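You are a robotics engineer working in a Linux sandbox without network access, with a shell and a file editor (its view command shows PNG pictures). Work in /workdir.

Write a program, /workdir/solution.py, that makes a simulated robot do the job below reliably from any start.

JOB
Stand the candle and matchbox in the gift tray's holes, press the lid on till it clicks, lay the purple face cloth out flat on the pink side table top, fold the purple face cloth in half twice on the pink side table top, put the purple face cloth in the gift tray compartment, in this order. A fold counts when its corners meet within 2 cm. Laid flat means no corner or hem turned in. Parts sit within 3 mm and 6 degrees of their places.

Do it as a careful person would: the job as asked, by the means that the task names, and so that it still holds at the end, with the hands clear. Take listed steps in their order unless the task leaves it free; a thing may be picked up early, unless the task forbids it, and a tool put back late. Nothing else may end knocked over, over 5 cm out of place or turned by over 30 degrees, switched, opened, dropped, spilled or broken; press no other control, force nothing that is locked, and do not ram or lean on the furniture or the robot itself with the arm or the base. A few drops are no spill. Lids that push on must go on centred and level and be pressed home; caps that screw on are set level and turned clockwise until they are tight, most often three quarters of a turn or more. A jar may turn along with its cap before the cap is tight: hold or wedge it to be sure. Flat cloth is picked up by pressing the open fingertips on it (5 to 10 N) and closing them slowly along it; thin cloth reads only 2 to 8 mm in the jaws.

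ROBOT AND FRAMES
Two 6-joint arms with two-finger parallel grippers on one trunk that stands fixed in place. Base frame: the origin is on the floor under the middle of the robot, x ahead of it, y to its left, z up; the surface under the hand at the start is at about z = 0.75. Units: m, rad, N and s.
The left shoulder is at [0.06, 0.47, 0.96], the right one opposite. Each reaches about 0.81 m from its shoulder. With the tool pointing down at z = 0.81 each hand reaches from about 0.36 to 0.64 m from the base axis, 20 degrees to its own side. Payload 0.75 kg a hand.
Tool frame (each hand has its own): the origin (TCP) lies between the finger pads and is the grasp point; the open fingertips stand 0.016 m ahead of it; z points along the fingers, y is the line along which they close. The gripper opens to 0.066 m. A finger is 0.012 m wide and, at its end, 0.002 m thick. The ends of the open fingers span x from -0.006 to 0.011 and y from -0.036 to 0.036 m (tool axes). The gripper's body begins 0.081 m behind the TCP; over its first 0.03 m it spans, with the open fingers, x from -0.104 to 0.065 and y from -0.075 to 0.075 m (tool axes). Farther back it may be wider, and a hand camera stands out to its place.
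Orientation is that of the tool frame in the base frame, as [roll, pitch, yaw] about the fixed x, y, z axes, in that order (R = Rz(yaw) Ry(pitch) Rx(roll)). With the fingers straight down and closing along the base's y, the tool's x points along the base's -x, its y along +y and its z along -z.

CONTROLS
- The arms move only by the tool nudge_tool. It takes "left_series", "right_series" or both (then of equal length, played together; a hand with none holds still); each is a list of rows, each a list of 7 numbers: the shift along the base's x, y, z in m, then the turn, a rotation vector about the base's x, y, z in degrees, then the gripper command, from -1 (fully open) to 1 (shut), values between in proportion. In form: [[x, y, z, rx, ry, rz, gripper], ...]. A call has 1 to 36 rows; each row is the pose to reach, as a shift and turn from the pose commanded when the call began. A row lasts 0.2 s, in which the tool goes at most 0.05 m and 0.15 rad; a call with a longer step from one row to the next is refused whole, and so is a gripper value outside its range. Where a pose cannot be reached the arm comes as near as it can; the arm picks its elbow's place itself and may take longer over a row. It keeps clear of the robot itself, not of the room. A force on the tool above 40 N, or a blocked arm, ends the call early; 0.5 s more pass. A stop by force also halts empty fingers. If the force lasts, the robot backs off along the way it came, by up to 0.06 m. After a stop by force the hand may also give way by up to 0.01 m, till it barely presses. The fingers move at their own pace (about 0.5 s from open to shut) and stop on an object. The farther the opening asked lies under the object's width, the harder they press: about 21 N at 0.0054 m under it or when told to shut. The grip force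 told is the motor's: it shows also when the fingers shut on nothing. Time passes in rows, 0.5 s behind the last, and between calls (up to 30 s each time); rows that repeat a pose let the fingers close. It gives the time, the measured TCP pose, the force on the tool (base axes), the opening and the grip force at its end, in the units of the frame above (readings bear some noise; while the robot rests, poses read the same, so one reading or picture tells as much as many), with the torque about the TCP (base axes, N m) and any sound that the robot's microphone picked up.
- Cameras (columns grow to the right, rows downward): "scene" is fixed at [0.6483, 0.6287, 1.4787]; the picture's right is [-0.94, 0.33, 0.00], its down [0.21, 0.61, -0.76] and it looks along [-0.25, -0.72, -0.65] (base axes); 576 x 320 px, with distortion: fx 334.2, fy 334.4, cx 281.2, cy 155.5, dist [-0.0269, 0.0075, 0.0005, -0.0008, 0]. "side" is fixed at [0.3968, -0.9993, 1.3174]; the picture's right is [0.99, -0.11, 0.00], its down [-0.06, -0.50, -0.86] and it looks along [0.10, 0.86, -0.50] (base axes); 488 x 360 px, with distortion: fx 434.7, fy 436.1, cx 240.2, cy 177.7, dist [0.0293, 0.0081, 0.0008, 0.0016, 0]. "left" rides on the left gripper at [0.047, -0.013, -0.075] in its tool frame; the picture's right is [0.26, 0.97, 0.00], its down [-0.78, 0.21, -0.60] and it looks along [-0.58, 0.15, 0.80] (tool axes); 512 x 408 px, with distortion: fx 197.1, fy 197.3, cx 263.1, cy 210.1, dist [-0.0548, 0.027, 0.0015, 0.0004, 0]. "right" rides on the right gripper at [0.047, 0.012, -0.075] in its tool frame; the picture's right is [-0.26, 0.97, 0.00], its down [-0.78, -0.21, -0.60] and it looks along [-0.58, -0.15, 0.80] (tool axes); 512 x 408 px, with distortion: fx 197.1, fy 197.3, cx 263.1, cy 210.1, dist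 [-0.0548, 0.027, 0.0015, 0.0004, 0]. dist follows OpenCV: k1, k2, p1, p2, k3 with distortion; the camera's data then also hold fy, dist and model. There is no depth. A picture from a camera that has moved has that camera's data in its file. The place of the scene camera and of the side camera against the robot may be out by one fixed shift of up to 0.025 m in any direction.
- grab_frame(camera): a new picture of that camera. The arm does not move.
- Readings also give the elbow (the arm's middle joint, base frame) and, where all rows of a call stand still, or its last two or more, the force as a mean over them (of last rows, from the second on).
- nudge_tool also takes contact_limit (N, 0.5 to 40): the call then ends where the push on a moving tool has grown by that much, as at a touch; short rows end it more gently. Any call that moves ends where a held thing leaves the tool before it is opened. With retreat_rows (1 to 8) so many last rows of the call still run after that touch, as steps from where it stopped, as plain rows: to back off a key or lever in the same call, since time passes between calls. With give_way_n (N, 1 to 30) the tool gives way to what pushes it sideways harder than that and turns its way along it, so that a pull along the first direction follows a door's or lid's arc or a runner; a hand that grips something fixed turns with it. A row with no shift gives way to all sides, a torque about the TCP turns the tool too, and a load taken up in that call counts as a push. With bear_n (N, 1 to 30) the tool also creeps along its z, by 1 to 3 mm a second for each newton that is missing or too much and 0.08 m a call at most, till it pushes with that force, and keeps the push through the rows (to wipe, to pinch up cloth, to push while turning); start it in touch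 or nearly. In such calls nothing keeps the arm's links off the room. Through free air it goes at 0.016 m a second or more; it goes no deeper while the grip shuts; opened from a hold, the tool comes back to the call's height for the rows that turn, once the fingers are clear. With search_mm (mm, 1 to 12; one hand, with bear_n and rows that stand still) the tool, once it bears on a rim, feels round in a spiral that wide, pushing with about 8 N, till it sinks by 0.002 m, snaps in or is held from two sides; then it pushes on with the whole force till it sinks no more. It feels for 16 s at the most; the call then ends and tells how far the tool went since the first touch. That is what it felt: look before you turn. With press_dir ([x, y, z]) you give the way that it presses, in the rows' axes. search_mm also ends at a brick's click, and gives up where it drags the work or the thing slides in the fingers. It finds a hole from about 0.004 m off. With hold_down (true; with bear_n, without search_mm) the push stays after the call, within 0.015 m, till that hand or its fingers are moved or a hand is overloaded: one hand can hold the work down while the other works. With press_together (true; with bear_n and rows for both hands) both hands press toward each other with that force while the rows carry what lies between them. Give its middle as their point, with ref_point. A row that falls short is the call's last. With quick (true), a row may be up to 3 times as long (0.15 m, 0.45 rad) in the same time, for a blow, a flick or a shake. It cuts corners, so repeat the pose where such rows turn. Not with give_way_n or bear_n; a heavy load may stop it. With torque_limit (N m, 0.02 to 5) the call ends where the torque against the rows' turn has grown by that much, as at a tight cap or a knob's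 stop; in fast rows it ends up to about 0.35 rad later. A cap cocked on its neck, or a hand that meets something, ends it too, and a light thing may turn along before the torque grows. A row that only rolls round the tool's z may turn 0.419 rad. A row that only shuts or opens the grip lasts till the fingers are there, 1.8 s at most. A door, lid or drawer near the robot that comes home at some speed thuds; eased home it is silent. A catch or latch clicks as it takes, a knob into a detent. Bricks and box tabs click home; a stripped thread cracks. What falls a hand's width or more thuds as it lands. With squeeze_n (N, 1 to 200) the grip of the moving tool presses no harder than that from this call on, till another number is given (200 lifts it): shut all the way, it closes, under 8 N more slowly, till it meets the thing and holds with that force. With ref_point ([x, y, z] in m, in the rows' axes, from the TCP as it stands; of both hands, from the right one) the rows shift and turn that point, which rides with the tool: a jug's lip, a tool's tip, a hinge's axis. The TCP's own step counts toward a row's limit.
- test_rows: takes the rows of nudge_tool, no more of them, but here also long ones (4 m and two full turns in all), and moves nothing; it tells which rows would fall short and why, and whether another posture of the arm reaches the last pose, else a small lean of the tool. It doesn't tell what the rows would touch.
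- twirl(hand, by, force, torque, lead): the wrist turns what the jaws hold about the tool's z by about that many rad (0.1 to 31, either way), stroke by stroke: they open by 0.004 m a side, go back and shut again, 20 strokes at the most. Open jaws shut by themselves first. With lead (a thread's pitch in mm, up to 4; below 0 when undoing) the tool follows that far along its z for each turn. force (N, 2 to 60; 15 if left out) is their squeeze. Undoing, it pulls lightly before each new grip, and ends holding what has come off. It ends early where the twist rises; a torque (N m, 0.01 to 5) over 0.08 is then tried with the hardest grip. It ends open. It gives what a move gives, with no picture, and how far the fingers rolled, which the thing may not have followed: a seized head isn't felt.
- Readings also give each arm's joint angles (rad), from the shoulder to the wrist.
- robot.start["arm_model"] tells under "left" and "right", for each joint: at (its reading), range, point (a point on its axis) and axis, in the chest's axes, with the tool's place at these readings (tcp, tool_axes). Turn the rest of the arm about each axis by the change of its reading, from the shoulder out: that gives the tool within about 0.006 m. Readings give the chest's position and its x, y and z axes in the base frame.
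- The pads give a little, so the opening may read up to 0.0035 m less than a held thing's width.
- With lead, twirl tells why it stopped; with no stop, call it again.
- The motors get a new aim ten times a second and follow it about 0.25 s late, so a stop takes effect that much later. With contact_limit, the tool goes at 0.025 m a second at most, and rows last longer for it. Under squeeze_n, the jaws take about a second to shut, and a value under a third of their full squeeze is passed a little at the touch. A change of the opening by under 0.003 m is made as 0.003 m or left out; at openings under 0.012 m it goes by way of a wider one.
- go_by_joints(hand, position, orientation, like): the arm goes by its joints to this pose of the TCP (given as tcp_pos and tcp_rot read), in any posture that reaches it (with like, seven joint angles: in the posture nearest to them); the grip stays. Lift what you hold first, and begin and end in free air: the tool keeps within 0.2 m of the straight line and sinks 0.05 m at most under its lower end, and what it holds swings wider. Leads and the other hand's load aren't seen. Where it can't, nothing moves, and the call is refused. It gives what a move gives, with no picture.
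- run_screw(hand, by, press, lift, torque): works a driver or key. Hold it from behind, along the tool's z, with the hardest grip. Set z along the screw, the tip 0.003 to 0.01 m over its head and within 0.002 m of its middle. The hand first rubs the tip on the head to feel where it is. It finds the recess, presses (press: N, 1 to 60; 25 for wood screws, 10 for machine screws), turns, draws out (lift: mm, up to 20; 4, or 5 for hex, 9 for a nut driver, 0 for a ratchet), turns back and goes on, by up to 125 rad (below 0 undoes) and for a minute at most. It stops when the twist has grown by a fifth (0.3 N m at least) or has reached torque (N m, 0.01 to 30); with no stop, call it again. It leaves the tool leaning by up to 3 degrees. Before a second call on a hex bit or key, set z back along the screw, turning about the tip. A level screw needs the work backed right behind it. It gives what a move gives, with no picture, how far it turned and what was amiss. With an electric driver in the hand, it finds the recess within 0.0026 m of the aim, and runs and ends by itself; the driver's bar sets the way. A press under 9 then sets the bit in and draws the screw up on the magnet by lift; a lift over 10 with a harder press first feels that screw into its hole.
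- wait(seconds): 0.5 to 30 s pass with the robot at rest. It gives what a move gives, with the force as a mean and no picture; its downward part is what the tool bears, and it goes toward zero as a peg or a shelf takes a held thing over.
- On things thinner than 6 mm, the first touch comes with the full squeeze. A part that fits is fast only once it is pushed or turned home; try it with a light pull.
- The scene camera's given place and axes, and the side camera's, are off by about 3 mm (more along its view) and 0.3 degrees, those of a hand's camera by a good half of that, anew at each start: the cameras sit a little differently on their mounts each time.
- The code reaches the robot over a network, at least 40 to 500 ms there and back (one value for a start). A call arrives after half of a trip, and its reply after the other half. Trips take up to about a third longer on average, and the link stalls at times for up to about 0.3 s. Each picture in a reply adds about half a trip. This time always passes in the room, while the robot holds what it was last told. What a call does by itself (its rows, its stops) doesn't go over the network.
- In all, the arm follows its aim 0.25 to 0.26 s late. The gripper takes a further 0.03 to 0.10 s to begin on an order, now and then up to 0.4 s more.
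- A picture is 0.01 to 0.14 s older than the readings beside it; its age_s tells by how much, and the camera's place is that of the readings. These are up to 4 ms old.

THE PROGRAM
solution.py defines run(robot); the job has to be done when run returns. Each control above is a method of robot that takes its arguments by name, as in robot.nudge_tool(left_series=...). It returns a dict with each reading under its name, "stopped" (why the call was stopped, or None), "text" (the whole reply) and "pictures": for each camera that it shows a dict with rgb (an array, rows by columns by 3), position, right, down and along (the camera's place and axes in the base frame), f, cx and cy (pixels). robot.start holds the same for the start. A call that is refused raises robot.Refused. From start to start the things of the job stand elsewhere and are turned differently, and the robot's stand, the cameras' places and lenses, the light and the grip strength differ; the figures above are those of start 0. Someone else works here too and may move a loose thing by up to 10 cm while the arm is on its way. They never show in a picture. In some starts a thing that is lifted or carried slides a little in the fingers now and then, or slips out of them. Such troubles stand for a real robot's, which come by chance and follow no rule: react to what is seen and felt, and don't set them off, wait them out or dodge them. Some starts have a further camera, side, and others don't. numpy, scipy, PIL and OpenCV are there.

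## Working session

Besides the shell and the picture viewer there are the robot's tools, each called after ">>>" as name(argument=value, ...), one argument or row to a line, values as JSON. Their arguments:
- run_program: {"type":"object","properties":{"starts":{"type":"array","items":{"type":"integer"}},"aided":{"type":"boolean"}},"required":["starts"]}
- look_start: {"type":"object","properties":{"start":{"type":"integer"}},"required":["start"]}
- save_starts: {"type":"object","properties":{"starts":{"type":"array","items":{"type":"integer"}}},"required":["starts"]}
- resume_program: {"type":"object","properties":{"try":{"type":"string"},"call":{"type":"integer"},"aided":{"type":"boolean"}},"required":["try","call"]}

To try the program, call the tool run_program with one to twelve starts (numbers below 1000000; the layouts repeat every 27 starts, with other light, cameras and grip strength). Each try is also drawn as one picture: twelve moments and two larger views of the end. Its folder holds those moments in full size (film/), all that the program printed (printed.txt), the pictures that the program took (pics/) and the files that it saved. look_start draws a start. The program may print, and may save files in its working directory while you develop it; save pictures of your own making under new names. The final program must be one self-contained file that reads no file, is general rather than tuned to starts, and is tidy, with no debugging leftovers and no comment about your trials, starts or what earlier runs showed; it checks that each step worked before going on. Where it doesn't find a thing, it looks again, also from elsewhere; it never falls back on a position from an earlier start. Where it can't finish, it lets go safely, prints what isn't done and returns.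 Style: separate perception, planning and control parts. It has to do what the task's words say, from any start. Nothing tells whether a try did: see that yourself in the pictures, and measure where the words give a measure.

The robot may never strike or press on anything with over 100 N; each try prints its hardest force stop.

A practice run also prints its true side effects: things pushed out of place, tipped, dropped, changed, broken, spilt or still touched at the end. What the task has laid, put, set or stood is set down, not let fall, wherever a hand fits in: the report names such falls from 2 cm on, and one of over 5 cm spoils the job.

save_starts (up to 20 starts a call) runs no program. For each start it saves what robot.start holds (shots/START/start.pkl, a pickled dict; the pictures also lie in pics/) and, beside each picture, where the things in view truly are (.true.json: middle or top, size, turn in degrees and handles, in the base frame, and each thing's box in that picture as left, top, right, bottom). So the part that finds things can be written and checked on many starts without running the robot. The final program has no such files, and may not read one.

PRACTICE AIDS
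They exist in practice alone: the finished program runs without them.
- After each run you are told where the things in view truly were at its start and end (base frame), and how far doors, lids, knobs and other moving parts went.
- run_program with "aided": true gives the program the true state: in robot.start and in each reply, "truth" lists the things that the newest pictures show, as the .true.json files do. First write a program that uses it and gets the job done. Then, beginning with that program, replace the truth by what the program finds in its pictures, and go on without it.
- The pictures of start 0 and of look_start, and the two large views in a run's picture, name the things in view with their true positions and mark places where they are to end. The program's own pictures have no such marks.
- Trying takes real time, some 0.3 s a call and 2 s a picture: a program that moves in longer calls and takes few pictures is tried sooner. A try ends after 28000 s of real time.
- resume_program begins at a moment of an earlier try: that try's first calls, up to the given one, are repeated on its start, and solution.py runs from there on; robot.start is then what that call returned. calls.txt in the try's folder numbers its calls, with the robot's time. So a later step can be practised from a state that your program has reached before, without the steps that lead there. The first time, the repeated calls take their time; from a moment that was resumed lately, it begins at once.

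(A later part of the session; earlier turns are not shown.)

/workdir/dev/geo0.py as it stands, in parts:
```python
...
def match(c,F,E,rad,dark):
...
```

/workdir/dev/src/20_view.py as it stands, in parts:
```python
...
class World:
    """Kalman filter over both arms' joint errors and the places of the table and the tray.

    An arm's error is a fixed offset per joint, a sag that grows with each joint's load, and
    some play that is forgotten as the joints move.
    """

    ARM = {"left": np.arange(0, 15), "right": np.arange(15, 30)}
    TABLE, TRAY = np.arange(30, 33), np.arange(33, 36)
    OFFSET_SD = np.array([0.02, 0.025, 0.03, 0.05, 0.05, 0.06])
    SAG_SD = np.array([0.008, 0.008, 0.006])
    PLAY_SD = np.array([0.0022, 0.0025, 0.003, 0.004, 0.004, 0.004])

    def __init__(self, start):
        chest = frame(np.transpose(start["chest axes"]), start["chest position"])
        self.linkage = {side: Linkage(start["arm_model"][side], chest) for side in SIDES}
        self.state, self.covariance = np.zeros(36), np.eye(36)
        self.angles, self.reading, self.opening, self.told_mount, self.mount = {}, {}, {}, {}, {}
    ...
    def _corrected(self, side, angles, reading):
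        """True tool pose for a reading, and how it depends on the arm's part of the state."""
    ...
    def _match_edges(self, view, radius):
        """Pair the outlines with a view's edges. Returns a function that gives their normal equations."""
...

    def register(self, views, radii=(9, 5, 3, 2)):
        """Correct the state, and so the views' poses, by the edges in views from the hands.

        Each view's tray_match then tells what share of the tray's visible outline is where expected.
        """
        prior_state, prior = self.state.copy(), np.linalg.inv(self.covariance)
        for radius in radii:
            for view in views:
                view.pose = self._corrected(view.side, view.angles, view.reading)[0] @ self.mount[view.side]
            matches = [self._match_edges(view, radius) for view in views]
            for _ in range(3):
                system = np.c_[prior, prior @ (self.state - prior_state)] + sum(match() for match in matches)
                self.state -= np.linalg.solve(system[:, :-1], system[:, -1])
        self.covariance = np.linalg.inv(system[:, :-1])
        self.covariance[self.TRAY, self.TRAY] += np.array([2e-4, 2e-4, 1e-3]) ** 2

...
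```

```bash
cd /workdir; python3 - <<'EOF'
p='/workdir/dev/src/20_view.py'; s=open(p).read()
a=s.index('    def register(self, views')
s=s[:a]+'''    def _without_play(self, system, side):
        """A view's normal equations when the play in its joints is a matter of that view alone."""
        play = self.ARM[side][9:]
        system = system - system[:, play] @ np.linalg.solve(system[np.ix_(play, play)] + np.diag(self.PLAY_SD ** -2), system[play])
        system[play], system[:, play] = 0, 0
        return system

    def register(self, views, radii=(9, 5, 3, 2)):
        """Correct the state, and so the views' poses, by the edges in views from the hands.

        Each view's tray_match then tells what share of the tray's visible outline is where expected.
        """
        prior_state, prior = self.state.copy(), np.linalg.inv(self.covariance)
        for radius in radii:
            for view in views:
                view.pose = self._corrected(view.side, view.angles, view.reading)[0] @ self.mount[view.side]
            matches = [self._match_edges(view, radius) for view in views]
            for _ in range(3):
                systems = [match() for match in matches]
                if len(views) > 1:
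                    systems = [self._without_play(system, view.side) for system, view in zip(systems, views)]
                system = np.c_[prior, prior @ (self.state - prior_state)] + sum(systems)
                self.state -= np.linalg.solve(system[:, :-1], system[:, -1])
        self.covariance = np.linalg.inv(system[:, :-1])
        self.covariance[self.TRAY, self.TRAY] += np.array([2e-4, 2e-4, 1e-3]) ** 2

    def calibrate(self, views):
        """A first fit to several views at once, from far off. Tells whether they agree with it."""
        self.register(views, (32, 32, 24, 16, 12, 8, 5, 4))
        return min(view.tray_match for view in views) > 0.3

'''
s=s.replace('[0.02, 0.025, 0.03, 0.05, 0.05, 0.06]','[0.015, 0.015, 0.015, 0.05, 0.04, 0.06]')
open(p,'w').write(s)
EOF
for s in 1 8 22; do python3 dev/t21.py 005_start$s 0 2 3 5 7 9 17 26 | sed 's/np.float64//g' | cut -c1-170; done
```

```text
True [(1.0, 1.0), ((1.0), (0.99)), ((0.99), (0.84)), ((0.98), (0.95))] [ 525.48  -62.38   15.36  407.92 -188.39   13.93] 0.42371344566345215
5 r change [-3.31 -2.33  3.11] [ 0.42  0.61 -0.54] sd z 0.4 off [ -9. -11.   7.   9.  -3. -62.   5.  -2.  -5.] play [-0. -1. -0.  4.  2.  0.] 0.94 0.99
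7 r change [-2.82  2.36 -2.07] [ 0.11  0.43 -0.52] sd z 0.9 off [ -5. -14.   6.   9.  -2. -46.   2.  -3.  -5.] play [2. 1. 1. 2. 1. 0.] 1.0 0.49
9 r change [-0.36 -0.31 -1.72] [-0.1   0.14 -0.02] sd z 0.8 off [ -4. -15.   5.  10.  -2. -45.   1.  -3.  -5.] play [2. 1. 1. 2. 1. 0.] 1.0 0.44
13 r change [-0.21  0.05 -1.03] [ 0.06  0.11 -0.07] sd z 0.9 off [ -5. -15.   5.  10.  -2. -45.   0.  -3.  -5.] play [1. 1. 1. 3. 0. 0.] 1.0 0.42
15 r change [-0.09 -0.05 -0.23] [-0.02  0.03 -0.  ] sd z 1.0 off [ -5. -15.   5.  10.  -2. -45.   0.  -3.  -5.] play [1. 1. 1. 3. 0. 0.] 1.0 0.24
18 r change [-3.44 -2.85 -3.1 ] [-0.32  0.64 -0.12] sd z 0.7 off [ -6. -16.  12.  11.  -5. -46.   1.  -1.  -7.] play [-1.  2.  4.  1.  4.  0.] 0.75 0.0
22 r change [0.44 0.3  1.13] [ 0.15 -0.67  0.34] sd z 0.6 off [ -6. -19.  16.  11. -13. -50.  -0.  -2.  -5.] play [-0.  0.  4. -1. -3. -1.] 0.79 0.81
[ 530.35  -60.54   -6.27  410.23 -184.59   -4.97]
True [((1.0), (0.58)), ((0.92), (1.0)), ((0.96), (0.75)), ((0.74), (0.99))] [ 484.44  -55.87    5.61  364.15 -179.1     7.72] 0.4368424415588379
5 r change [-6.07  1.93  6.28] [ 0.22 -0.03 -1.08] sd z 0.4 off [-18.  -4.   4.  59. -12. -35.   8.  -1.  -3.] play [ 1. -2. -1.  2.  2.  3.] 0.98 0.96
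7 r change [-0.74  0.34 -1.53] [-0.08 -0.1   0.03] sd z 0.6 off [-17.  -4.   8.  60. -17. -28.   9.   0.  -3.] play [ 1.  1.  2. -1. -3. -1.] 1.0 0.98
9 r change [ 1.43  0.64 -1.3 ] [ 0.01 -0.04  0.23] sd z 0.5 off [-16.   1.   5.  60. -16. -30.  10.   2.  -3.] play [ 1.  2.  2. -1. -4. -3.] 1.0 1.0
15 r change [-0.31 -0.1  -0.5 ] [-0.03  0.09  0.07] sd z 0.7 off [-16.   2.   5.  60. -16. -30.  10.   3.  -3.] play [ 1.  1.  1. -1. -1. -3.] 1.0 0.97
17 r change [ 0.33  0.43 -0.43] [ 0.06 -0.02  0.11] sd z 0.5 off [-16.   4.   4.  60. -17. -32.  10.   3.  -4.] play [ 1.  2.  1. -0. -1. -3.] 1.0 0.98
22 r change [ 0.76  0.74 -0.29] [ 0.   -0.03  0.21] sd z 0.8 off [-16.   6.   1.  60. -16. -34.  10.   3.  -4.] play [ 1.  1. -0.  0. -1. -2.] 0.6 0.95
26 r change [-0.07 -0.01 -0.21] [-0.02  0.03 -0.02] sd z 0.8 off [-16.   6.   1.  60. -16. -34.  10.   4.  -4.] play [ 1.  1. -0.  0. -0. -1.] 0.65 0.95
[ 489.29  -55.38   -9.44  366.5  -176.23   -9.82]
True [((0.83), (0.66)), ((0.66), (0.96)), ((0.98), (0.88)), ((0.86), (0.98))] [ 539.24  -65.94  -25.07  416.23 -186.01  -25.1 ] 0.458634614944458
5 r change [-2.33 -3.36  4.81] [ 0.18  0.03 -0.19] sd z 0.4 off [-26. -10.  12.  22.  -2.  31.   7.  -3.  -3.] play [-0. -1. -1.  2.  1.  0.] 0.99 0.89
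7 r change [-1.21  0.14 -3.48] [-0.27  0.41  0.11] sd z 0.8 off [-25. -15.  12.  21.   0.  31.   2.  -3.  -3.] play [ 1.  2. -0.  2.  0. -1.] 0.93 0.69
9 r change [-0.67 -0.18 -2.  ] [-0.14  0.23  0.01] sd z 0.7 off [-25. -15.  11.  21.   1.  31.   0.  -2.  -3.] play [ 1.  2.  1.  2.  1. -1.] 1.0 0.67
17 r change [-0.58 -0.01 -1.22] [-0.02  0.17 -0.04] sd z 0.9 off [-25. -15.  11.  22.   1.  32.  -1.  -2.  -3.] play [0. 2. 1. 2. 1. 0.] 1.0 0.73
19 r change [-0.29 -0.11 -0.47] [-0.05  0.08  0.01] sd z 0.9 off [-25. -15.  11.  22.   2.  32.  -1.  -2.  -3.] play [ 0.  2.  1.  2.  1. -0.] 1.0 0.6
24 r change [-1.44 -0.19 -0.8 ] [-0.06  0.02  0.18] sd z 0.8 off [-24. -17.  16.  22.  -2.  32.  -1.  -1.  -3.] play [ 1.  0.  2.  0. -0. -1.] 0.61 0.98
[ 536.83  -68.26  -28.17  413.49 -187.85  -29.03]
```

```bash
cd /workdir; ls; ls dev dev/src; wc -l dev/src/*; cat dev/src/10_base.py
```

```text
dev
pics
runs
shots
solution.py
start0
dev:
ba.pkl
build.py
cal.pkl
e1.py
e2.py
e3.py
explib.py
geo0.py
harness.py
layouts.png
lib.py
m.png
m2.png
mont.py
parts.pkl
src
summ.py
summ2.py
t1.py
t10.py
t11.py
t12.py
t13.py
t14.py
t15.py
t16.py
t17.py
t18.py
t19.py
t2.py
t20.py
t21.py
t22.py
t23.py
t3.py
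t4.py
t5.py
t6.py
t7.py
t8.py
t9.py

dev/src:
10_base.py
20_view.py
22_parts.py
30_control.py
  162 dev/src/10_base.py
  418 dev/src/20_view.py
  132 dev/src/22_parts.py
  134 dev/src/30_control.py
  846 total
"""Pack a gift tray with two arms: candle, matchbox, lid, then a flattened and folded face cloth.

The file has four parts: geometry, perception, control and planning. The motors' readings are a
few degrees out, so every hand picture is also used to calibrate its arm against the edges of the
table and the tray. Planning and control work in these corrected poses (4 x 4 matrices, base frame).
"""
from dataclasses import dataclass

import cv2
import numpy as np
from scipy.ndimage import gaussian_filter1d, map_coordinates
from scipy.spatial.transform import Rotation

# Sizes of the things, in metres. The tray's frame has its y towards the compartment.
TABLE_Z = 0.75
TABLE_HALF = np.array([0.2605, 0.61])
TRAY_HALF = np.array([0.1025, 0.1416])
TRAY_HEIGHT = 0.0243
TRAY_FLOOR = 0.005
ROUND_HOLE = np.array([0.0427, -0.0973])
SLOT = np.array([-0.0562, -0.0975])
COMPARTMENT = np.array([0.0, 0.039])
COMPARTMENT_HALF = 0.095
CLOTH_SIDE = 0.25

# The gripper, in its tool frame. A finger's outline is given for zero opening: both corners of
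# its tip and a point on each of the two edges that lead back from them.
FULL_OPENING = 0.066
FINGERTIP = np.array([0.003, 0.0, 0.016])
FINGER_OUTLINE = np.array([[8.25, 0.62, 17.96], [-0.64, -0.5, 14.93],
                           [18.75, 18.47, -29.87], [-17.28, 4.18, -30.08]]) / 1000
SIDES = ("left", "right")
UP = np.array([0.0, 0.0, 1.0])


class Unfinished(Exception):
    """A step cannot be completed."""


# ======================================================================================
# Geometry
# ======================================================================================

def unit(vector):
    return vector / (np.linalg.norm(vector, axis=-1, keepdims=True) + 1e-12)


def heading(angle):
    return np.array([np.cos(angle), np.sin(angle)])


def bearing(vector):
    return np.arctan2(vector[1], vector[0])


def wrap(angle, period=2 * np.pi):
    return (angle + period / 2) % period - period / 2


def at_height(xy, height=0.0):
    """Points of the plan, raised to a height over the table."""
    xy = np.asarray(xy, float)[..., :2]
    return np.concatenate([xy, np.full(xy.shape[:-1] + (1,), TABLE_Z + height)], axis=-1)


def turn(rotvec):
    return cv2.Rodrigues(np.asarray(rotvec, float))[0]


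def rotvec_of(matrix):
    return Rotation.from_matrix(matrix[:3, :3]).as_rotvec()


def frame(rotation=np.eye(3), origin=(0, 0, 0)):
    pose = np.eye(4)
    pose[:3, :3], pose[:3, 3] = rotation, origin
    return pose


def invert(pose):
    return frame(pose[:3, :3].T, -pose[:3, :3].T @ pose[:3, 3])


def carry(pose, points):
    return np.asarray(points) @ pose[:3, :3].T + pose[:3, 3]


def shifted(pose, shift):
    return frame(pose[:3, :3], pose[:3, 3] + shift)


def twisted(pose, twist):
    """The pose shifted by twist[:3] and turned about its own origin by twist[3:]."""
    return frame(turn(twist[3:]) @ pose[:3, :3], pose[:3, 3] + twist[:3])


def twist_between(start, end):
    return np.r_[end[:3, 3] - start[:3, 3], rotvec_of(end[:3, :3] @ start[:3, :3].T)]


def on_table(x, y, yaw):
    return frame(turn(UP * yaw), (x, y, TABLE_Z))


def rectangle(half):
    return np.array([[-1, -1], [1, -1], [1, 1], [-1, 1]]) * np.asarray(half, float)


def hand_pose(tip, yaw, lean=0.0, towards=None):
    """Tool pose with the fingertips at tip, pointing down and leaning towards a bearing.

    The hand's camera looks along the yaw, and the jaws close across it.
    """
    axis = np.r_[heading((yaw if towards is None else towards) - np.pi / 2), 0]
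    rotation = turn(axis * lean) @ turn(UP * yaw) @ np.diag([-1.0, 1.0, -1.0])
    return frame(rotation, np.asarray(tip) - rotation @ FINGERTIP)


class Linkage:
    """Kinematics of one arm."""

    def __init__(self, model, chest):
        self.real = np.any(model["axis"], axis=1)
        self.zero = np.array(model["at"])[self.real]
        self.limits = np.array(model["range"])[self.real]
        self.axes = unit(np.array(model["axis"])[self.real]) @ chest[:3, :3].T
        self.points = carry(chest, np.array(model["point"])[self.real])
        axes = Rotation.from_matrix(np.transpose(model["tool_axes"])).as_matrix()
        self.tool = chest @ frame(axes, model["tcp"])
        self.shoulder = self.points[1]

    def forward(self, angles):
        """Tool pose, its Jacobian and the joints' places."""
        pose, axes, points = np.eye(4), [], []
        for axis, point, angle in zip(self.axes, self.points, angles - self.zero):
            axes.append(pose[:3, :3] @ axis)
            points.append(carry(pose, point))
            rotation = turn(axis * angle)
            pose = pose @ frame(rotation, point - rotation @ point)
        pose, axes, points = pose @ self.tool, np.array(axes), np.array(points)
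        return pose, np.r_[np.cross(axes, pose[:3, 3] - points).T, axes.T], points

    def inverse(self, pose, angles):
        """Joint angles for a pose, found from nearby ones."""
        for _ in range(25):
            now, jacobian, _ = self.forward(angles)
            error = twist_between(now, pose)
            if np.linalg.norm(error) < 2e-4:
                break
            step = np.linalg.solve(jacobian.T @ jacobian + 2e-4 * np.eye(6), jacobian.T @ error)
            angles = np.clip(angles + step / max(1, np.abs(step).max() / 0.5), *self.limits.T)
        return angles

    def stretch(self, pose):
        """Distance from the shoulder to the wrist that a tool pose needs."""
        wrist = carry(pose @ invert(self.tool), self.points[4])
        return np.linalg.norm(wrist - self.shoulder)

    def azimuth(self, point):
        return bearing(np.asarray(point)[:2] - self.shoulder[:2])
```

```bash
cd /workdir; cat dev/src/20_view.py
```

```text
# ======================================================================================
# Perception
# ======================================================================================

# Colours are held as log(red / green), log(blue / green) and log(brightness).
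PINK = np.array([0.30, 0.05])
WOOD_EDGE = np.array([0.0, 1.0, 0.0])
WOOD_EDGE_BIAS = 0.45
TABLE_EDGE = np.array([-1.0, 0.0, 0.0])
FINGER_EDGE = np.array([0.0, 0.0, 0.5])
WAX_EDGE = np.array([0.3, -1.0, 0.0])


def camera_pose(picture):
    axes = np.transpose([picture["right"], picture["down"], picture["along"]])
    return frame(Rotation.from_matrix(axes).as_matrix(), picture["position"])


def grown(mask, radius):
    disc = cv2.getStructuringElement(cv2.MORPH_ELLIPSE, (2 * radius + 1,) * 2)
    return cv2.dilate(mask.astype(np.uint8), disc) > 0


def shrunk(mask, radius):
    return ~grown(~mask, radius)


def blobs(mask, least):
    """Connected regions of at least that many pixels, the largest first."""
    count, labels, stats, _ = cv2.connectedComponentsWithStats(mask.astype(np.uint8))
    areas = stats[:, cv2.CC_STAT_AREA]
    return [labels == k for k in sorted(range(1, count), key=lambda k: -areas[k]) if areas[k] >= least]


def sample(image, uv, outside=None):
    mode = dict(mode="nearest") if outside is None else dict(mode="constant", cval=outside)
    return map_coordinates(image, [uv[..., 1], uv[..., 0]], order=1, output=np.float32, **mode)


class View:
    """A picture with its camera: projection, colour classes and edge search."""

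    def __init__(self, picture):
        self.rgb = np.asarray(picture["rgb"])
        self.pose = camera_pose(picture)
        self.focal = np.array([picture["f"], picture.get("fy", picture["f"])])
        self.centre = np.array([picture["cx"], picture["cy"]])
        self.distortion = np.array(picture.get("dist", np.zeros(5)), float)
        self.hidden = self.covered = np.zeros(self.rgb.shape[:2], bool)
        red, green, blue = cv2.split(cv2.GaussianBlur(self.rgb.astype(np.float32), (0, 0), 0.7) + 6)
        self.colour = np.array([np.log(red / green), np.log(blue / green), np.log((red + green + blue) / 3)])
        tint, warmth = np.tensordot([[1, 1.3], [1, -1]], self.colour[:2] - PINK[:, None, None], 1)
        table = (np.abs(tint) < 0.15) & (np.abs(warmth) < 0.38) & (red > 90)
        if table.mean() > 0.03:
            self.colour[:2] += (PINK - np.median(self.colour[:2, table], axis=1))[:, None, None]
            self.colour[2] -= np.median(self.colour[2, table])
        else:
            self.colour[2] -= np.log(160)
        redness, blueness, light = self.colour
        self.dark = light < -1.2
        self.pink = (np.hypot(redness - PINK[0], blueness - PINK[1]) < 0.115) & (light > -0.95)
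        self.yellow = (blueness < -0.2) & (redness > 0) & (light > -1.5)
        self.gold = (blueness < -0.5) & (redness > 0)
        self.wax = (np.hypot(redness - 0.07, blueness - 0.13) < 0.085) & ~self.dark
        brown = (redness > 0.17) & (np.abs(blueness + 0.1) < 0.12) & (light < -0.6) & ~self.pink
        self.card = brown | (redness < -0.1)
        self.purple = (blueness - redness > 0.0) & (blueness > 0.2) & (redness > 0.04)

    def project(self, points):
        local = carry(invert(self.pose), points)
        x, y = np.moveaxis(local[..., :2] / np.maximum(local[..., 2:], 1e-3), -1, 0)
        k1, k2, p1, p2, k3 = self.distortion
        r2 = np.minimum(x * x + y * y, 3.5)
        radial = 1 + r2 * (k1 + r2 * (k2 + r2 * k3))
        bent = np.stack([x * radial + 2 * p1 * x * y + p2 * (r2 + 2 * x * x),
                         y * radial + 2 * p2 * x * y + p1 * (r2 + 2 * y * y)], axis=-1)
        return np.clip(bent * self.focal + self.centre, -5000, 5000)

    def ground(self, uv, height=0.0):
        """Where the rays through these pixels meet a level plane over the table."""
        matrix = np.array([[self.focal[0], 0, self.centre[0]], [0, self.focal[1], self.centre[1]], [0, 0, 1]])
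        flat = cv2.undistortPointsIter(np.asarray(uv, float).reshape(-1, 1, 2), matrix, self.distortion,
                                       None, None, (cv2.TERM_CRITERIA_COUNT, 20, 0))[:, 0]
        rays = np.c_[flat, np.ones(len(flat))] @ self.pose[:3, :3].T
        return self.pose[:3, 3] + rays * (TABLE_Z + height - self.pose[2, 3]) / np.minimum(rays[:, 2:], -1e-3)

    def sees(self, points):
        return sample(self.hidden, self.project(points), outside=1) < 0.5

    def region(self, outline):
        """Mask of the pixels inside a closed outline in space."""
        ends = np.roll(outline, -1, axis=0)
        dense = np.concatenate([np.linspace(a, b, 24, endpoint=False) for a, b in zip(outline, ends)])
        mask = np.zeros(self.hidden.shape, np.uint8)
        return cv2.fillPoly(mask, [np.round(self.project(dense)).astype(np.int32)], 1) > 0

    def slopes(self, points, normals):
        """How far each point's image moves along its normal, per metre along x, y and z."""
        moved = self.project(points[:, None] + 1e-5 * np.eye(3)) - self.project(points)[:, None]
        return np.einsum("nkj,nj->nk", moved, normals) / 1e-5

    def normals(self, points, tangents, outwards):
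        """Image normals of edges, pointing to the given side."""
        uv = self.project(points)
        along = unit(self.project(points + 1e-4 * tangents) - uv)
        normals = np.c_[along[:, 1], -along[:, 0]]
        return normals * np.sign(np.sum((self.project(points + 1e-4 * outwards) - uv) * normals, axis=1))[:, None]

    def find_edges(self, points, normals, radius, contrast=None):
        """The strongest colour step near each point, along its normal, and whether there is one.

        contrast is the way that the colour changes outwards; without it any change counts.
        """
        steps = np.arange(-radius - 2.5, radius + 2.6, 0.5)
        uv = self.project(points)
        lines = uv[:, None] + steps[None, :, None] * normals[:, None]
        across = np.c_[normals[:, 1], -normals[:, 0]][:, None]
        profiles = np.array([sum(sample(channel, lines + k * across) for k in (-1.2, 0, 1.2)) / 3
                             for channel in self.colour])
        change = 2 * gaussian_filter1d(profiles, 1.6, axis=2, order=1, mode="nearest")
        if contrast is None:
            strength = np.sqrt(change[0] ** 2 + change[1] ** 2 + (0.3 * change[2]) ** 2)
        else:
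            strength = np.einsum("knm,nk->nm", change, np.broadcast_to(contrast, (len(points), 3)))
        strength[sample(self.hidden, lines, outside=1) > 0] = 0
        rank = strength * np.exp(-0.5 * (steps / (1.5 * radius)) ** 2)
        best = 4 + np.argmax(rank[:, 4:-4], axis=1)
        before, peak, after = (strength[np.arange(len(best)), best + k] for k in (-1, 0, 1))
        found = (peak > 0.03) & (np.minimum(before, after) > 0) & (peak > 0.97 * np.maximum(before, after))
        offset = steps[best] + 0.5 * np.clip(0.5 * (before - after) / (before - 2 * peak + after - 1e-9), -1, 1)
        return uv + offset[:, None] * normals, found


def robust_weights(errors, scale):
    return 1 / (1 + (errors / scale) ** 2) ** 2


def finger_outlines(opening):
    return [FINGER_OUTLINE * [1, sign, 1] + [0, sign * opening / 2, 0] for sign in (1, -1)]


def finger_mask(view, mount, opening):
    """Pixels that the hand's own fingers may cover."""
    pose, view.pose = view.pose, mount
    mask = np.zeros(view.hidden.shape, np.uint8)
    for outline in finger_outlines(opening):
        outer, inner, outer_back, inner_back = view.project(outline)
        far = [outer + 900 * unit(outer_back - outer), inner + 900 * unit(inner_back - inner)]
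        cv2.fillPoly(mask, [np.round([inner, outer] + far).astype(np.int32)], 1)
    view.pose = pose
    below = np.arange(len(mask))[:, None] > outer[1] - 12
    return grown((mask > 0) | (view.dark & below & grown(mask, 40)), 3)


def fit_mount(picture, mount, opening):
    """The camera's pose in the tool frame, corrected by where it sees the fingers."""
    view = View(picture)
    points, tangents, outwards = [], [], []
    for outline in finger_outlines(opening):
        for a, b, count in ((0, 2, 12), (0, 1, 4), (1, 3, 12)):
            points += list(outline[a] + np.linspace(0.2, 0.75, count)[:, None] * (outline[b] - outline[a]))
            tangents += [outline[b] - outline[a]] * count
        outwards += list(points[len(outwards):] - outline.mean(axis=0))
    points, tangents, outwards = np.array(points), np.array(tangents), np.array(outwards)
    view.colour[2] = 2 * np.exp(view.colour[2])
    shift = np.zeros(3)
    for radius in (14, 14, 7, 3, 2):
        view.pose = shifted(mount, shift)
        normals = view.normals(points, tangents, outwards)
        edges, found = view.find_edges(points, normals, radius, FINGER_EDGE)
        for _ in range(3):
            view.pose = shifted(mount, shift)
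            errors = np.sum((view.project(points) - edges) * normals, axis=1)
            slopes = -view.slopes(points, normals)
            weighted = slopes.T * found * robust_weights(errors, radius / 1.5)
            prior = np.eye(3) / 0.002 ** 2
            shift = shift - np.linalg.solve(weighted @ slopes + prior, weighted @ errors + prior @ shift)
    return shifted(mount, shift)


def find_rectangle(views, inside, half, height, yaws):
    """Rough x, y and yaw of a rectangle from masks of its colour in several views."""
    cell = 0.008
    xs, ys = np.arange(-0.1, 1.3, cell), np.arange(-1.1, 1.1, cell)
    grid = at_height(np.stack(np.meshgrid(xs, ys, indexing="ij"), axis=-1), height)
    votes = np.zeros(grid.shape[:2], np.float32)
    for view, mask in zip(views, inside):
        known = ~view.hidden & ~view.dark
        votes += sample(np.where(mask, 1.0, -1.0) * known, view.project(grid), outside=0)
    votes = np.clip(votes, -1, 1)
    reach = np.arange(-np.ceil(np.hypot(*half) / cell) - 4, np.ceil(np.hypot(*half) / cell) + 5) * cell
    offsets = np.stack(np.meshgrid(reach, reach, indexing="ij"), axis=-1)
    best = (-np.inf, None)
    for yaw in yaws:
        beyond = np.max(np.abs(offsets @ turn(UP * yaw)[:2, :2]) - half, axis=-1)
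        kernel = np.where(beyond < 0, 1.0, np.where(beyond < 0.03, -1.0, 0.0)) * (beyond > -0.06)
        score = cv2.filter2D(votes, -1, kernel.astype(np.float32), borderType=cv2.BORDER_CONSTANT)
        i, j = np.unravel_index(np.argmax(score), score.shape)
        best = max(best, (score[i, j] / np.abs(kernel).sum(), (xs[i], ys[j], yaw)), key=lambda b: b[0])
    return np.array(best[1]) if best[0] > 0.25 else None


class World:
    """Kalman filter over both arms' joint errors and the places of the table and the tray.

    An arm's error is a fixed offset per joint, a sag that grows with each joint's load, and
    some play that is forgotten as the joints move.
    """

    ARM = {"left": np.arange(0, 15), "right": np.arange(15, 30)}
    TABLE, TRAY = np.arange(30, 33), np.arange(33, 36)
    OFFSET_SD = np.array([0.015, 0.015, 0.015, 0.05, 0.04, 0.06])
    SAG_SD = np.array([0.008, 0.008, 0.006])
    PLAY_SD = np.array([0.0022, 0.0025, 0.003, 0.004, 0.004, 0.004])

    def __init__(self, start):
        chest = frame(np.transpose(start["chest axes"]), start["chest position"])
        self.linkage = {side: Linkage(start["arm_model"][side], chest) for side in SIDES}
        self.state, self.covariance = np.zeros(36), np.eye(36)
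        self.angles, self.reading, self.opening, self.told_mount, self.mount = {}, {}, {}, {}, {}
        for side in SIDES:
            index = self.ARM[side]
            self.covariance[index, index] = np.r_[self.OFFSET_SD, self.SAG_SD, self.PLAY_SD] ** 2
        self.take_readings(start)
        for side in SIDES:
            self._assume_small_tip_error(side)
            picture = start["pictures"][side]
            self.told_mount[side] = invert(self.reading[side]) @ camera_pose(picture)
            self.mount[side] = fit_mount(picture, self.told_mount[side], self.opening[side])

    def _assume_small_tip_error(self, side):
        effect = np.zeros((3, 36))
        effect[:, self.ARM[side]] = self._corrected(side, self.angles[side], self.reading[side])[1][:3]
        spread = effect @ self.covariance @ effect.T + 0.006 ** 2 * np.eye(3)
        self.covariance -= self.covariance @ effect.T @ np.linalg.solve(spread, effect @ self.covariance)

    def _corrected(self, side, angles, reading):
        """True tool pose for a reading, and how it depends on the arm's part of the state."""
        linkage = self.linkage[side]
        told, jacobian, joints = linkage.forward(angles)
        wrist_load = np.clip(jacobian[2, 4] / 0.03, -1, 1)
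        sag = np.zeros((6, 3))
        sag[[1, 2, 4], [0, 1, 2]] = jacobian[2, 1] / 0.4, jacobian[2, 2] / 0.3, wrist_load
        basis = np.c_[np.eye(6), sag, np.eye(6)]
        true = linkage.forward(angles + basis @ self.state[self.ARM[side]])[0]
        return true @ invert(told) @ reading, jacobian @ basis

    def take_readings(self, reply):
        for side in SIDES:
            angles = np.array(reply[side + "_joint angles"])[self.linkage[side].real]
            moved = np.abs(angles - self.angles.get(side, angles))
            kept = np.exp(-moved / 0.25) * np.where(moved > 0.0015, 0.85, 0.99)
            play = self.ARM[side][9:]
            self.state[play] *= kept
            self.covariance[play] *= kept[:, None]
            self.covariance[:, play] *= kept
            self.covariance[play, play] += (1 - kept ** 2) * self.PLAY_SD ** 2
            self.angles[side] = angles
            rotation = Rotation.from_euler("xyz", reply[side + "_tcp_rot"]).as_matrix()
            self.reading[side] = frame(rotation, reply[side + "_tcp_pos"])
            self.opening[side] = reply[side + "_width"]

    def tool(self, side):
        return self._corrected(side, self.angles[side], self.reading[side])[0]

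    def tip(self, side):
        return carry(self.tool(side), FINGERTIP)

    def reading_for(self, side, pose, angles):
        """What the arm will read when it truly is at a pose, and its joint angles there."""
        angles = self.linkage[side].inverse(pose, angles)
        return invert(self._corrected(side, angles, pose)[0] @ invert(pose)) @ pose, angles

    @property
    def table(self):
        return on_table(*self.state[self.TABLE])

    @property
    def tray(self):
        return on_table(*self.state[self.TRAY])

    def in_tray(self, xy, height=0.0):
        return carry(self.tray, np.r_[xy, height])

    def table_outline(self, inset=0.0, height=0.0):
        return carry(self.table, np.c_[rectangle(TABLE_HALF - inset), np.full(4, height)])

    def tray_mask(self, view, margin=0.0):
        base = rectangle(TRAY_HALF + margin)
        foot, top = (carry(self.tray, np.c_[base, np.full(4, z)]) for z in (0, TRAY_HEIGHT))
        walls = [np.array([foot[k - 1], foot[k], top[k], top[k - 1]]) for k in range(4)]
        return np.any([view.region(face) for face in [top] + walls], axis=0)

    def guess(self, index, place):
        self.state[index] = place
        self.covariance[index], self.covariance[:, index] = 0, 0
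        self.covariance[index, index] = np.array([0.025, 0.025, 0.05]) ** 2

    def find_table(self, views):
        place = find_rectangle(views, [v.pink | v.yellow | v.purple for v in views], TABLE_HALF, 0.0,
                               np.radians([-6, -3, 0, 3, 6]))
        if place is not None:
            self.guess(self.TABLE, place)
        return place is not None

    def find_tray(self, views):
        over = [v.yellow & v.region(self.table_outline(-0.03)) for v in views]
        place = find_rectangle(views, over, TRAY_HALF, TRAY_HEIGHT / 2, np.radians(np.arange(-90, 90, 5)))
        if place is not None:
            self.guess(self.TRAY, place)
        return place is not None

    def orient_tray(self, view):
        """Turn the tray's frame so that its slot lies where the picture shows one."""
        along = np.linspace(-0.018, 0.018, 7)
        line = np.c_[np.full(7, SLOT[0]), SLOT[1] + along, np.full(7, TRAY_HEIGHT)]
        darkness = []
        for flip in ([1, 1, 1], [-1, -1, 1]):
            inside, beside = (carry(self.tray, (line + [dx, 0, 0]) * flip) for dx in (0, 0.025))
            seen = view.sees(inside).all() and view.sees(beside).all()
            light = [sample(view.colour[2], view.project(points)).mean() for points in (beside, inside)]
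            darkness.append(light[0] - light[1] if seen else 0.0)
        if max(darkness) > 0.2 and darkness[1] > darkness[0]:
            self.state[self.TRAY[2]] = wrap(self.state[self.TRAY[2]] + np.pi)
        return max(darkness) > 0.2

    def _edges(self, camera):
        """Points on the outlines of the tray and of the table near it, as a camera sees them.

        Each comes with its tangent and outward direction and the number of its edge, the tray's from 4 on.
        """
        rows = []
        for first, pose, half, spacing in ((0, self.table, TABLE_HALF, 0.01), (4, self.tray, TRAY_HALF, 0.005)):
            eye, corners = carry(invert(pose), camera[:3, 3]), rectangle(half)
            for k, (a, b) in enumerate(zip(corners, np.roll(corners, -1, axis=0))):
                along = unit(b - a)
                out = np.array([along[1], -along[0]])
                outside = (eye[:2] - a) @ out / eye[2]
                if first and 0.02 < outside < 0.25:
                    continue
                distances = np.arange(0.01, np.linalg.norm(b - a) - 0.008, spacing)[:, None]
                points = carry(pose, np.r_[a, TRAY_HEIGHT * (first and outside < 0.1)] + distances * np.r_[along, 0])
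                rows += [np.r_[point, pose[:3, :2] @ along, pose[:3, :2] @ out, first + k] for point in points]
        rows = np.array(rows)
        rows = rows[np.abs(carry(invert(self.table), rows[:, :3] - self.tray[:3, 3] + self.table[:3, 3])[:, 1]) < 0.6]
        return rows[:, :3], rows[:, 3:6], rows[:, 6:9], rows[:, 9].astype(int)

    def hand_view(self, side, picture):
        """A hand's picture as a view, placed by what is known so far."""
        view = View(picture)
        self.reading[side] = view.pose @ invert(self.told_mount[side])
        view.side, view.angles, view.reading = side, self.angles[side], self.reading[side]
        view.hidden = finger_mask(view, self.mount[side], self.opening[side])
        view.pose = self.tool(side) @ self.mount[side]
        return view

    def _match_edges(self, view, radius):
        """Pair the outlines with a view's edges. Returns a function that gives their normal equations."""
        edges = self._edges(view.pose)
        free = view.sees(edges[0]) & (sample(view.covered | grown(view.purple, 3), view.project(edges[0])) < 0.5)
        points, tangents, outwards, edge = (values[free] for values in edges)
        on_tray, normals = edge >= 4, view.normals(points, tangents, outwards)
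        pixels, found = view.find_edges(points, normals, radius, np.where(on_tray[:, None], WOOD_EDGE, TABLE_EDGE))
        inside, outside = (sample(view.pink, pixels + step * normals) > 0.5 for step in (-2.5, 2.5))
        found &= np.where(on_tray, sample(view.yellow, pixels - 2.5 * normals) > 0.5, inside & ~outside)
        pixels += WOOD_EDGE_BIAS * on_tray[:, None] * normals
        variance = 0.4 ** 2 + np.bincount(edge, found, 8)[edge] * np.where(on_tray, 0.08, 0.25) ** 2 + (radius / 8) ** 2
        local = np.where(on_tray[:, None], carry(invert(self.tray), points), carry(invert(self.table), points))

        def equations():
            tool, effect = self._corrected(view.side, view.angles, view.reading)
            view.pose = tool @ self.mount[view.side]
            now = np.where(on_tray[:, None], carry(self.tray, local), carry(self.table, local))
            errors, slopes = np.sum((view.project(now) - pixels) * normals, axis=1), view.slopes(now, normals)
            jacobian = np.zeros((len(now), 36))
            jacobian[:, self.ARM[view.side]] = -np.c_[slopes, np.cross(now - tool[:3, 3], slopes)] @ effect
            for chosen, index in ((on_tray, self.TRAY), (~on_tray, self.TABLE)):
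                spin = np.cross(now - at_height(self.state[index[:2]]), slopes)[:, 2]
                jacobian[:, index] = np.c_[slopes[:, :2], spin] * chosen[:, None]
            good = found & (np.abs(errors) < 1.3)
            view.tray_match, view.table_match = (good[chosen].mean() if chosen.sum() > 25 else 1.0
                                                 for chosen in (on_tray, ~on_tray))
            weighted = jacobian.T * found * robust_weights(errors, 0.6 * radius) / variance
            return np.c_[weighted @ jacobian, weighted @ errors]

        return equations

    def _without_play(self, system, side):
        """A view's normal equations when the play in its joints is a matter of that view alone."""
        play = self.ARM[side][9:]
        system = system - system[:, play] @ np.linalg.solve(system[np.ix_(play, play)] + np.diag(self.PLAY_SD ** -2), system[play])
        system[play], system[:, play] = 0, 0
        return system

    def register(self, views, radii=(9, 5, 3, 2)):
        """Correct the state, and so the views' poses, by the edges in views from the hands.

        Each view's tray_match then tells what share of the tray's visible outline is where expected.
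        """
        prior_state, prior = self.state.copy(), np.linalg.inv(self.covariance)
        for radius in radii:
            for view in views:
                view.pose = self._corrected(view.side, view.angles, view.reading)[0] @ self.mount[view.side]
            matches = [self._match_edges(view, radius) for view in views]
            for _ in range(3):
                systems = [match() for match in matches]
                if len(views) > 1:
                    systems = [self._without_play(system, view.side) for system, view in zip(systems, views)]
                system = np.c_[prior, prior @ (self.state - prior_state)] + sum(systems)
                self.state -= np.linalg.solve(system[:, :-1], system[:, -1])
        self.covariance = np.linalg.inv(system[:, :-1])
        self.covariance[self.TRAY, self.TRAY] += np.array([2e-4, 2e-4, 1e-3]) ** 2

    def calibrate(self, views):
        """A first fit to several views at once, from far off. Tells whether they agree with it."""
        self.register(views, (32, 32, 24, 16, 12, 8, 5, 4))
        return min(view.tray_match for view in views) > 0.3
```

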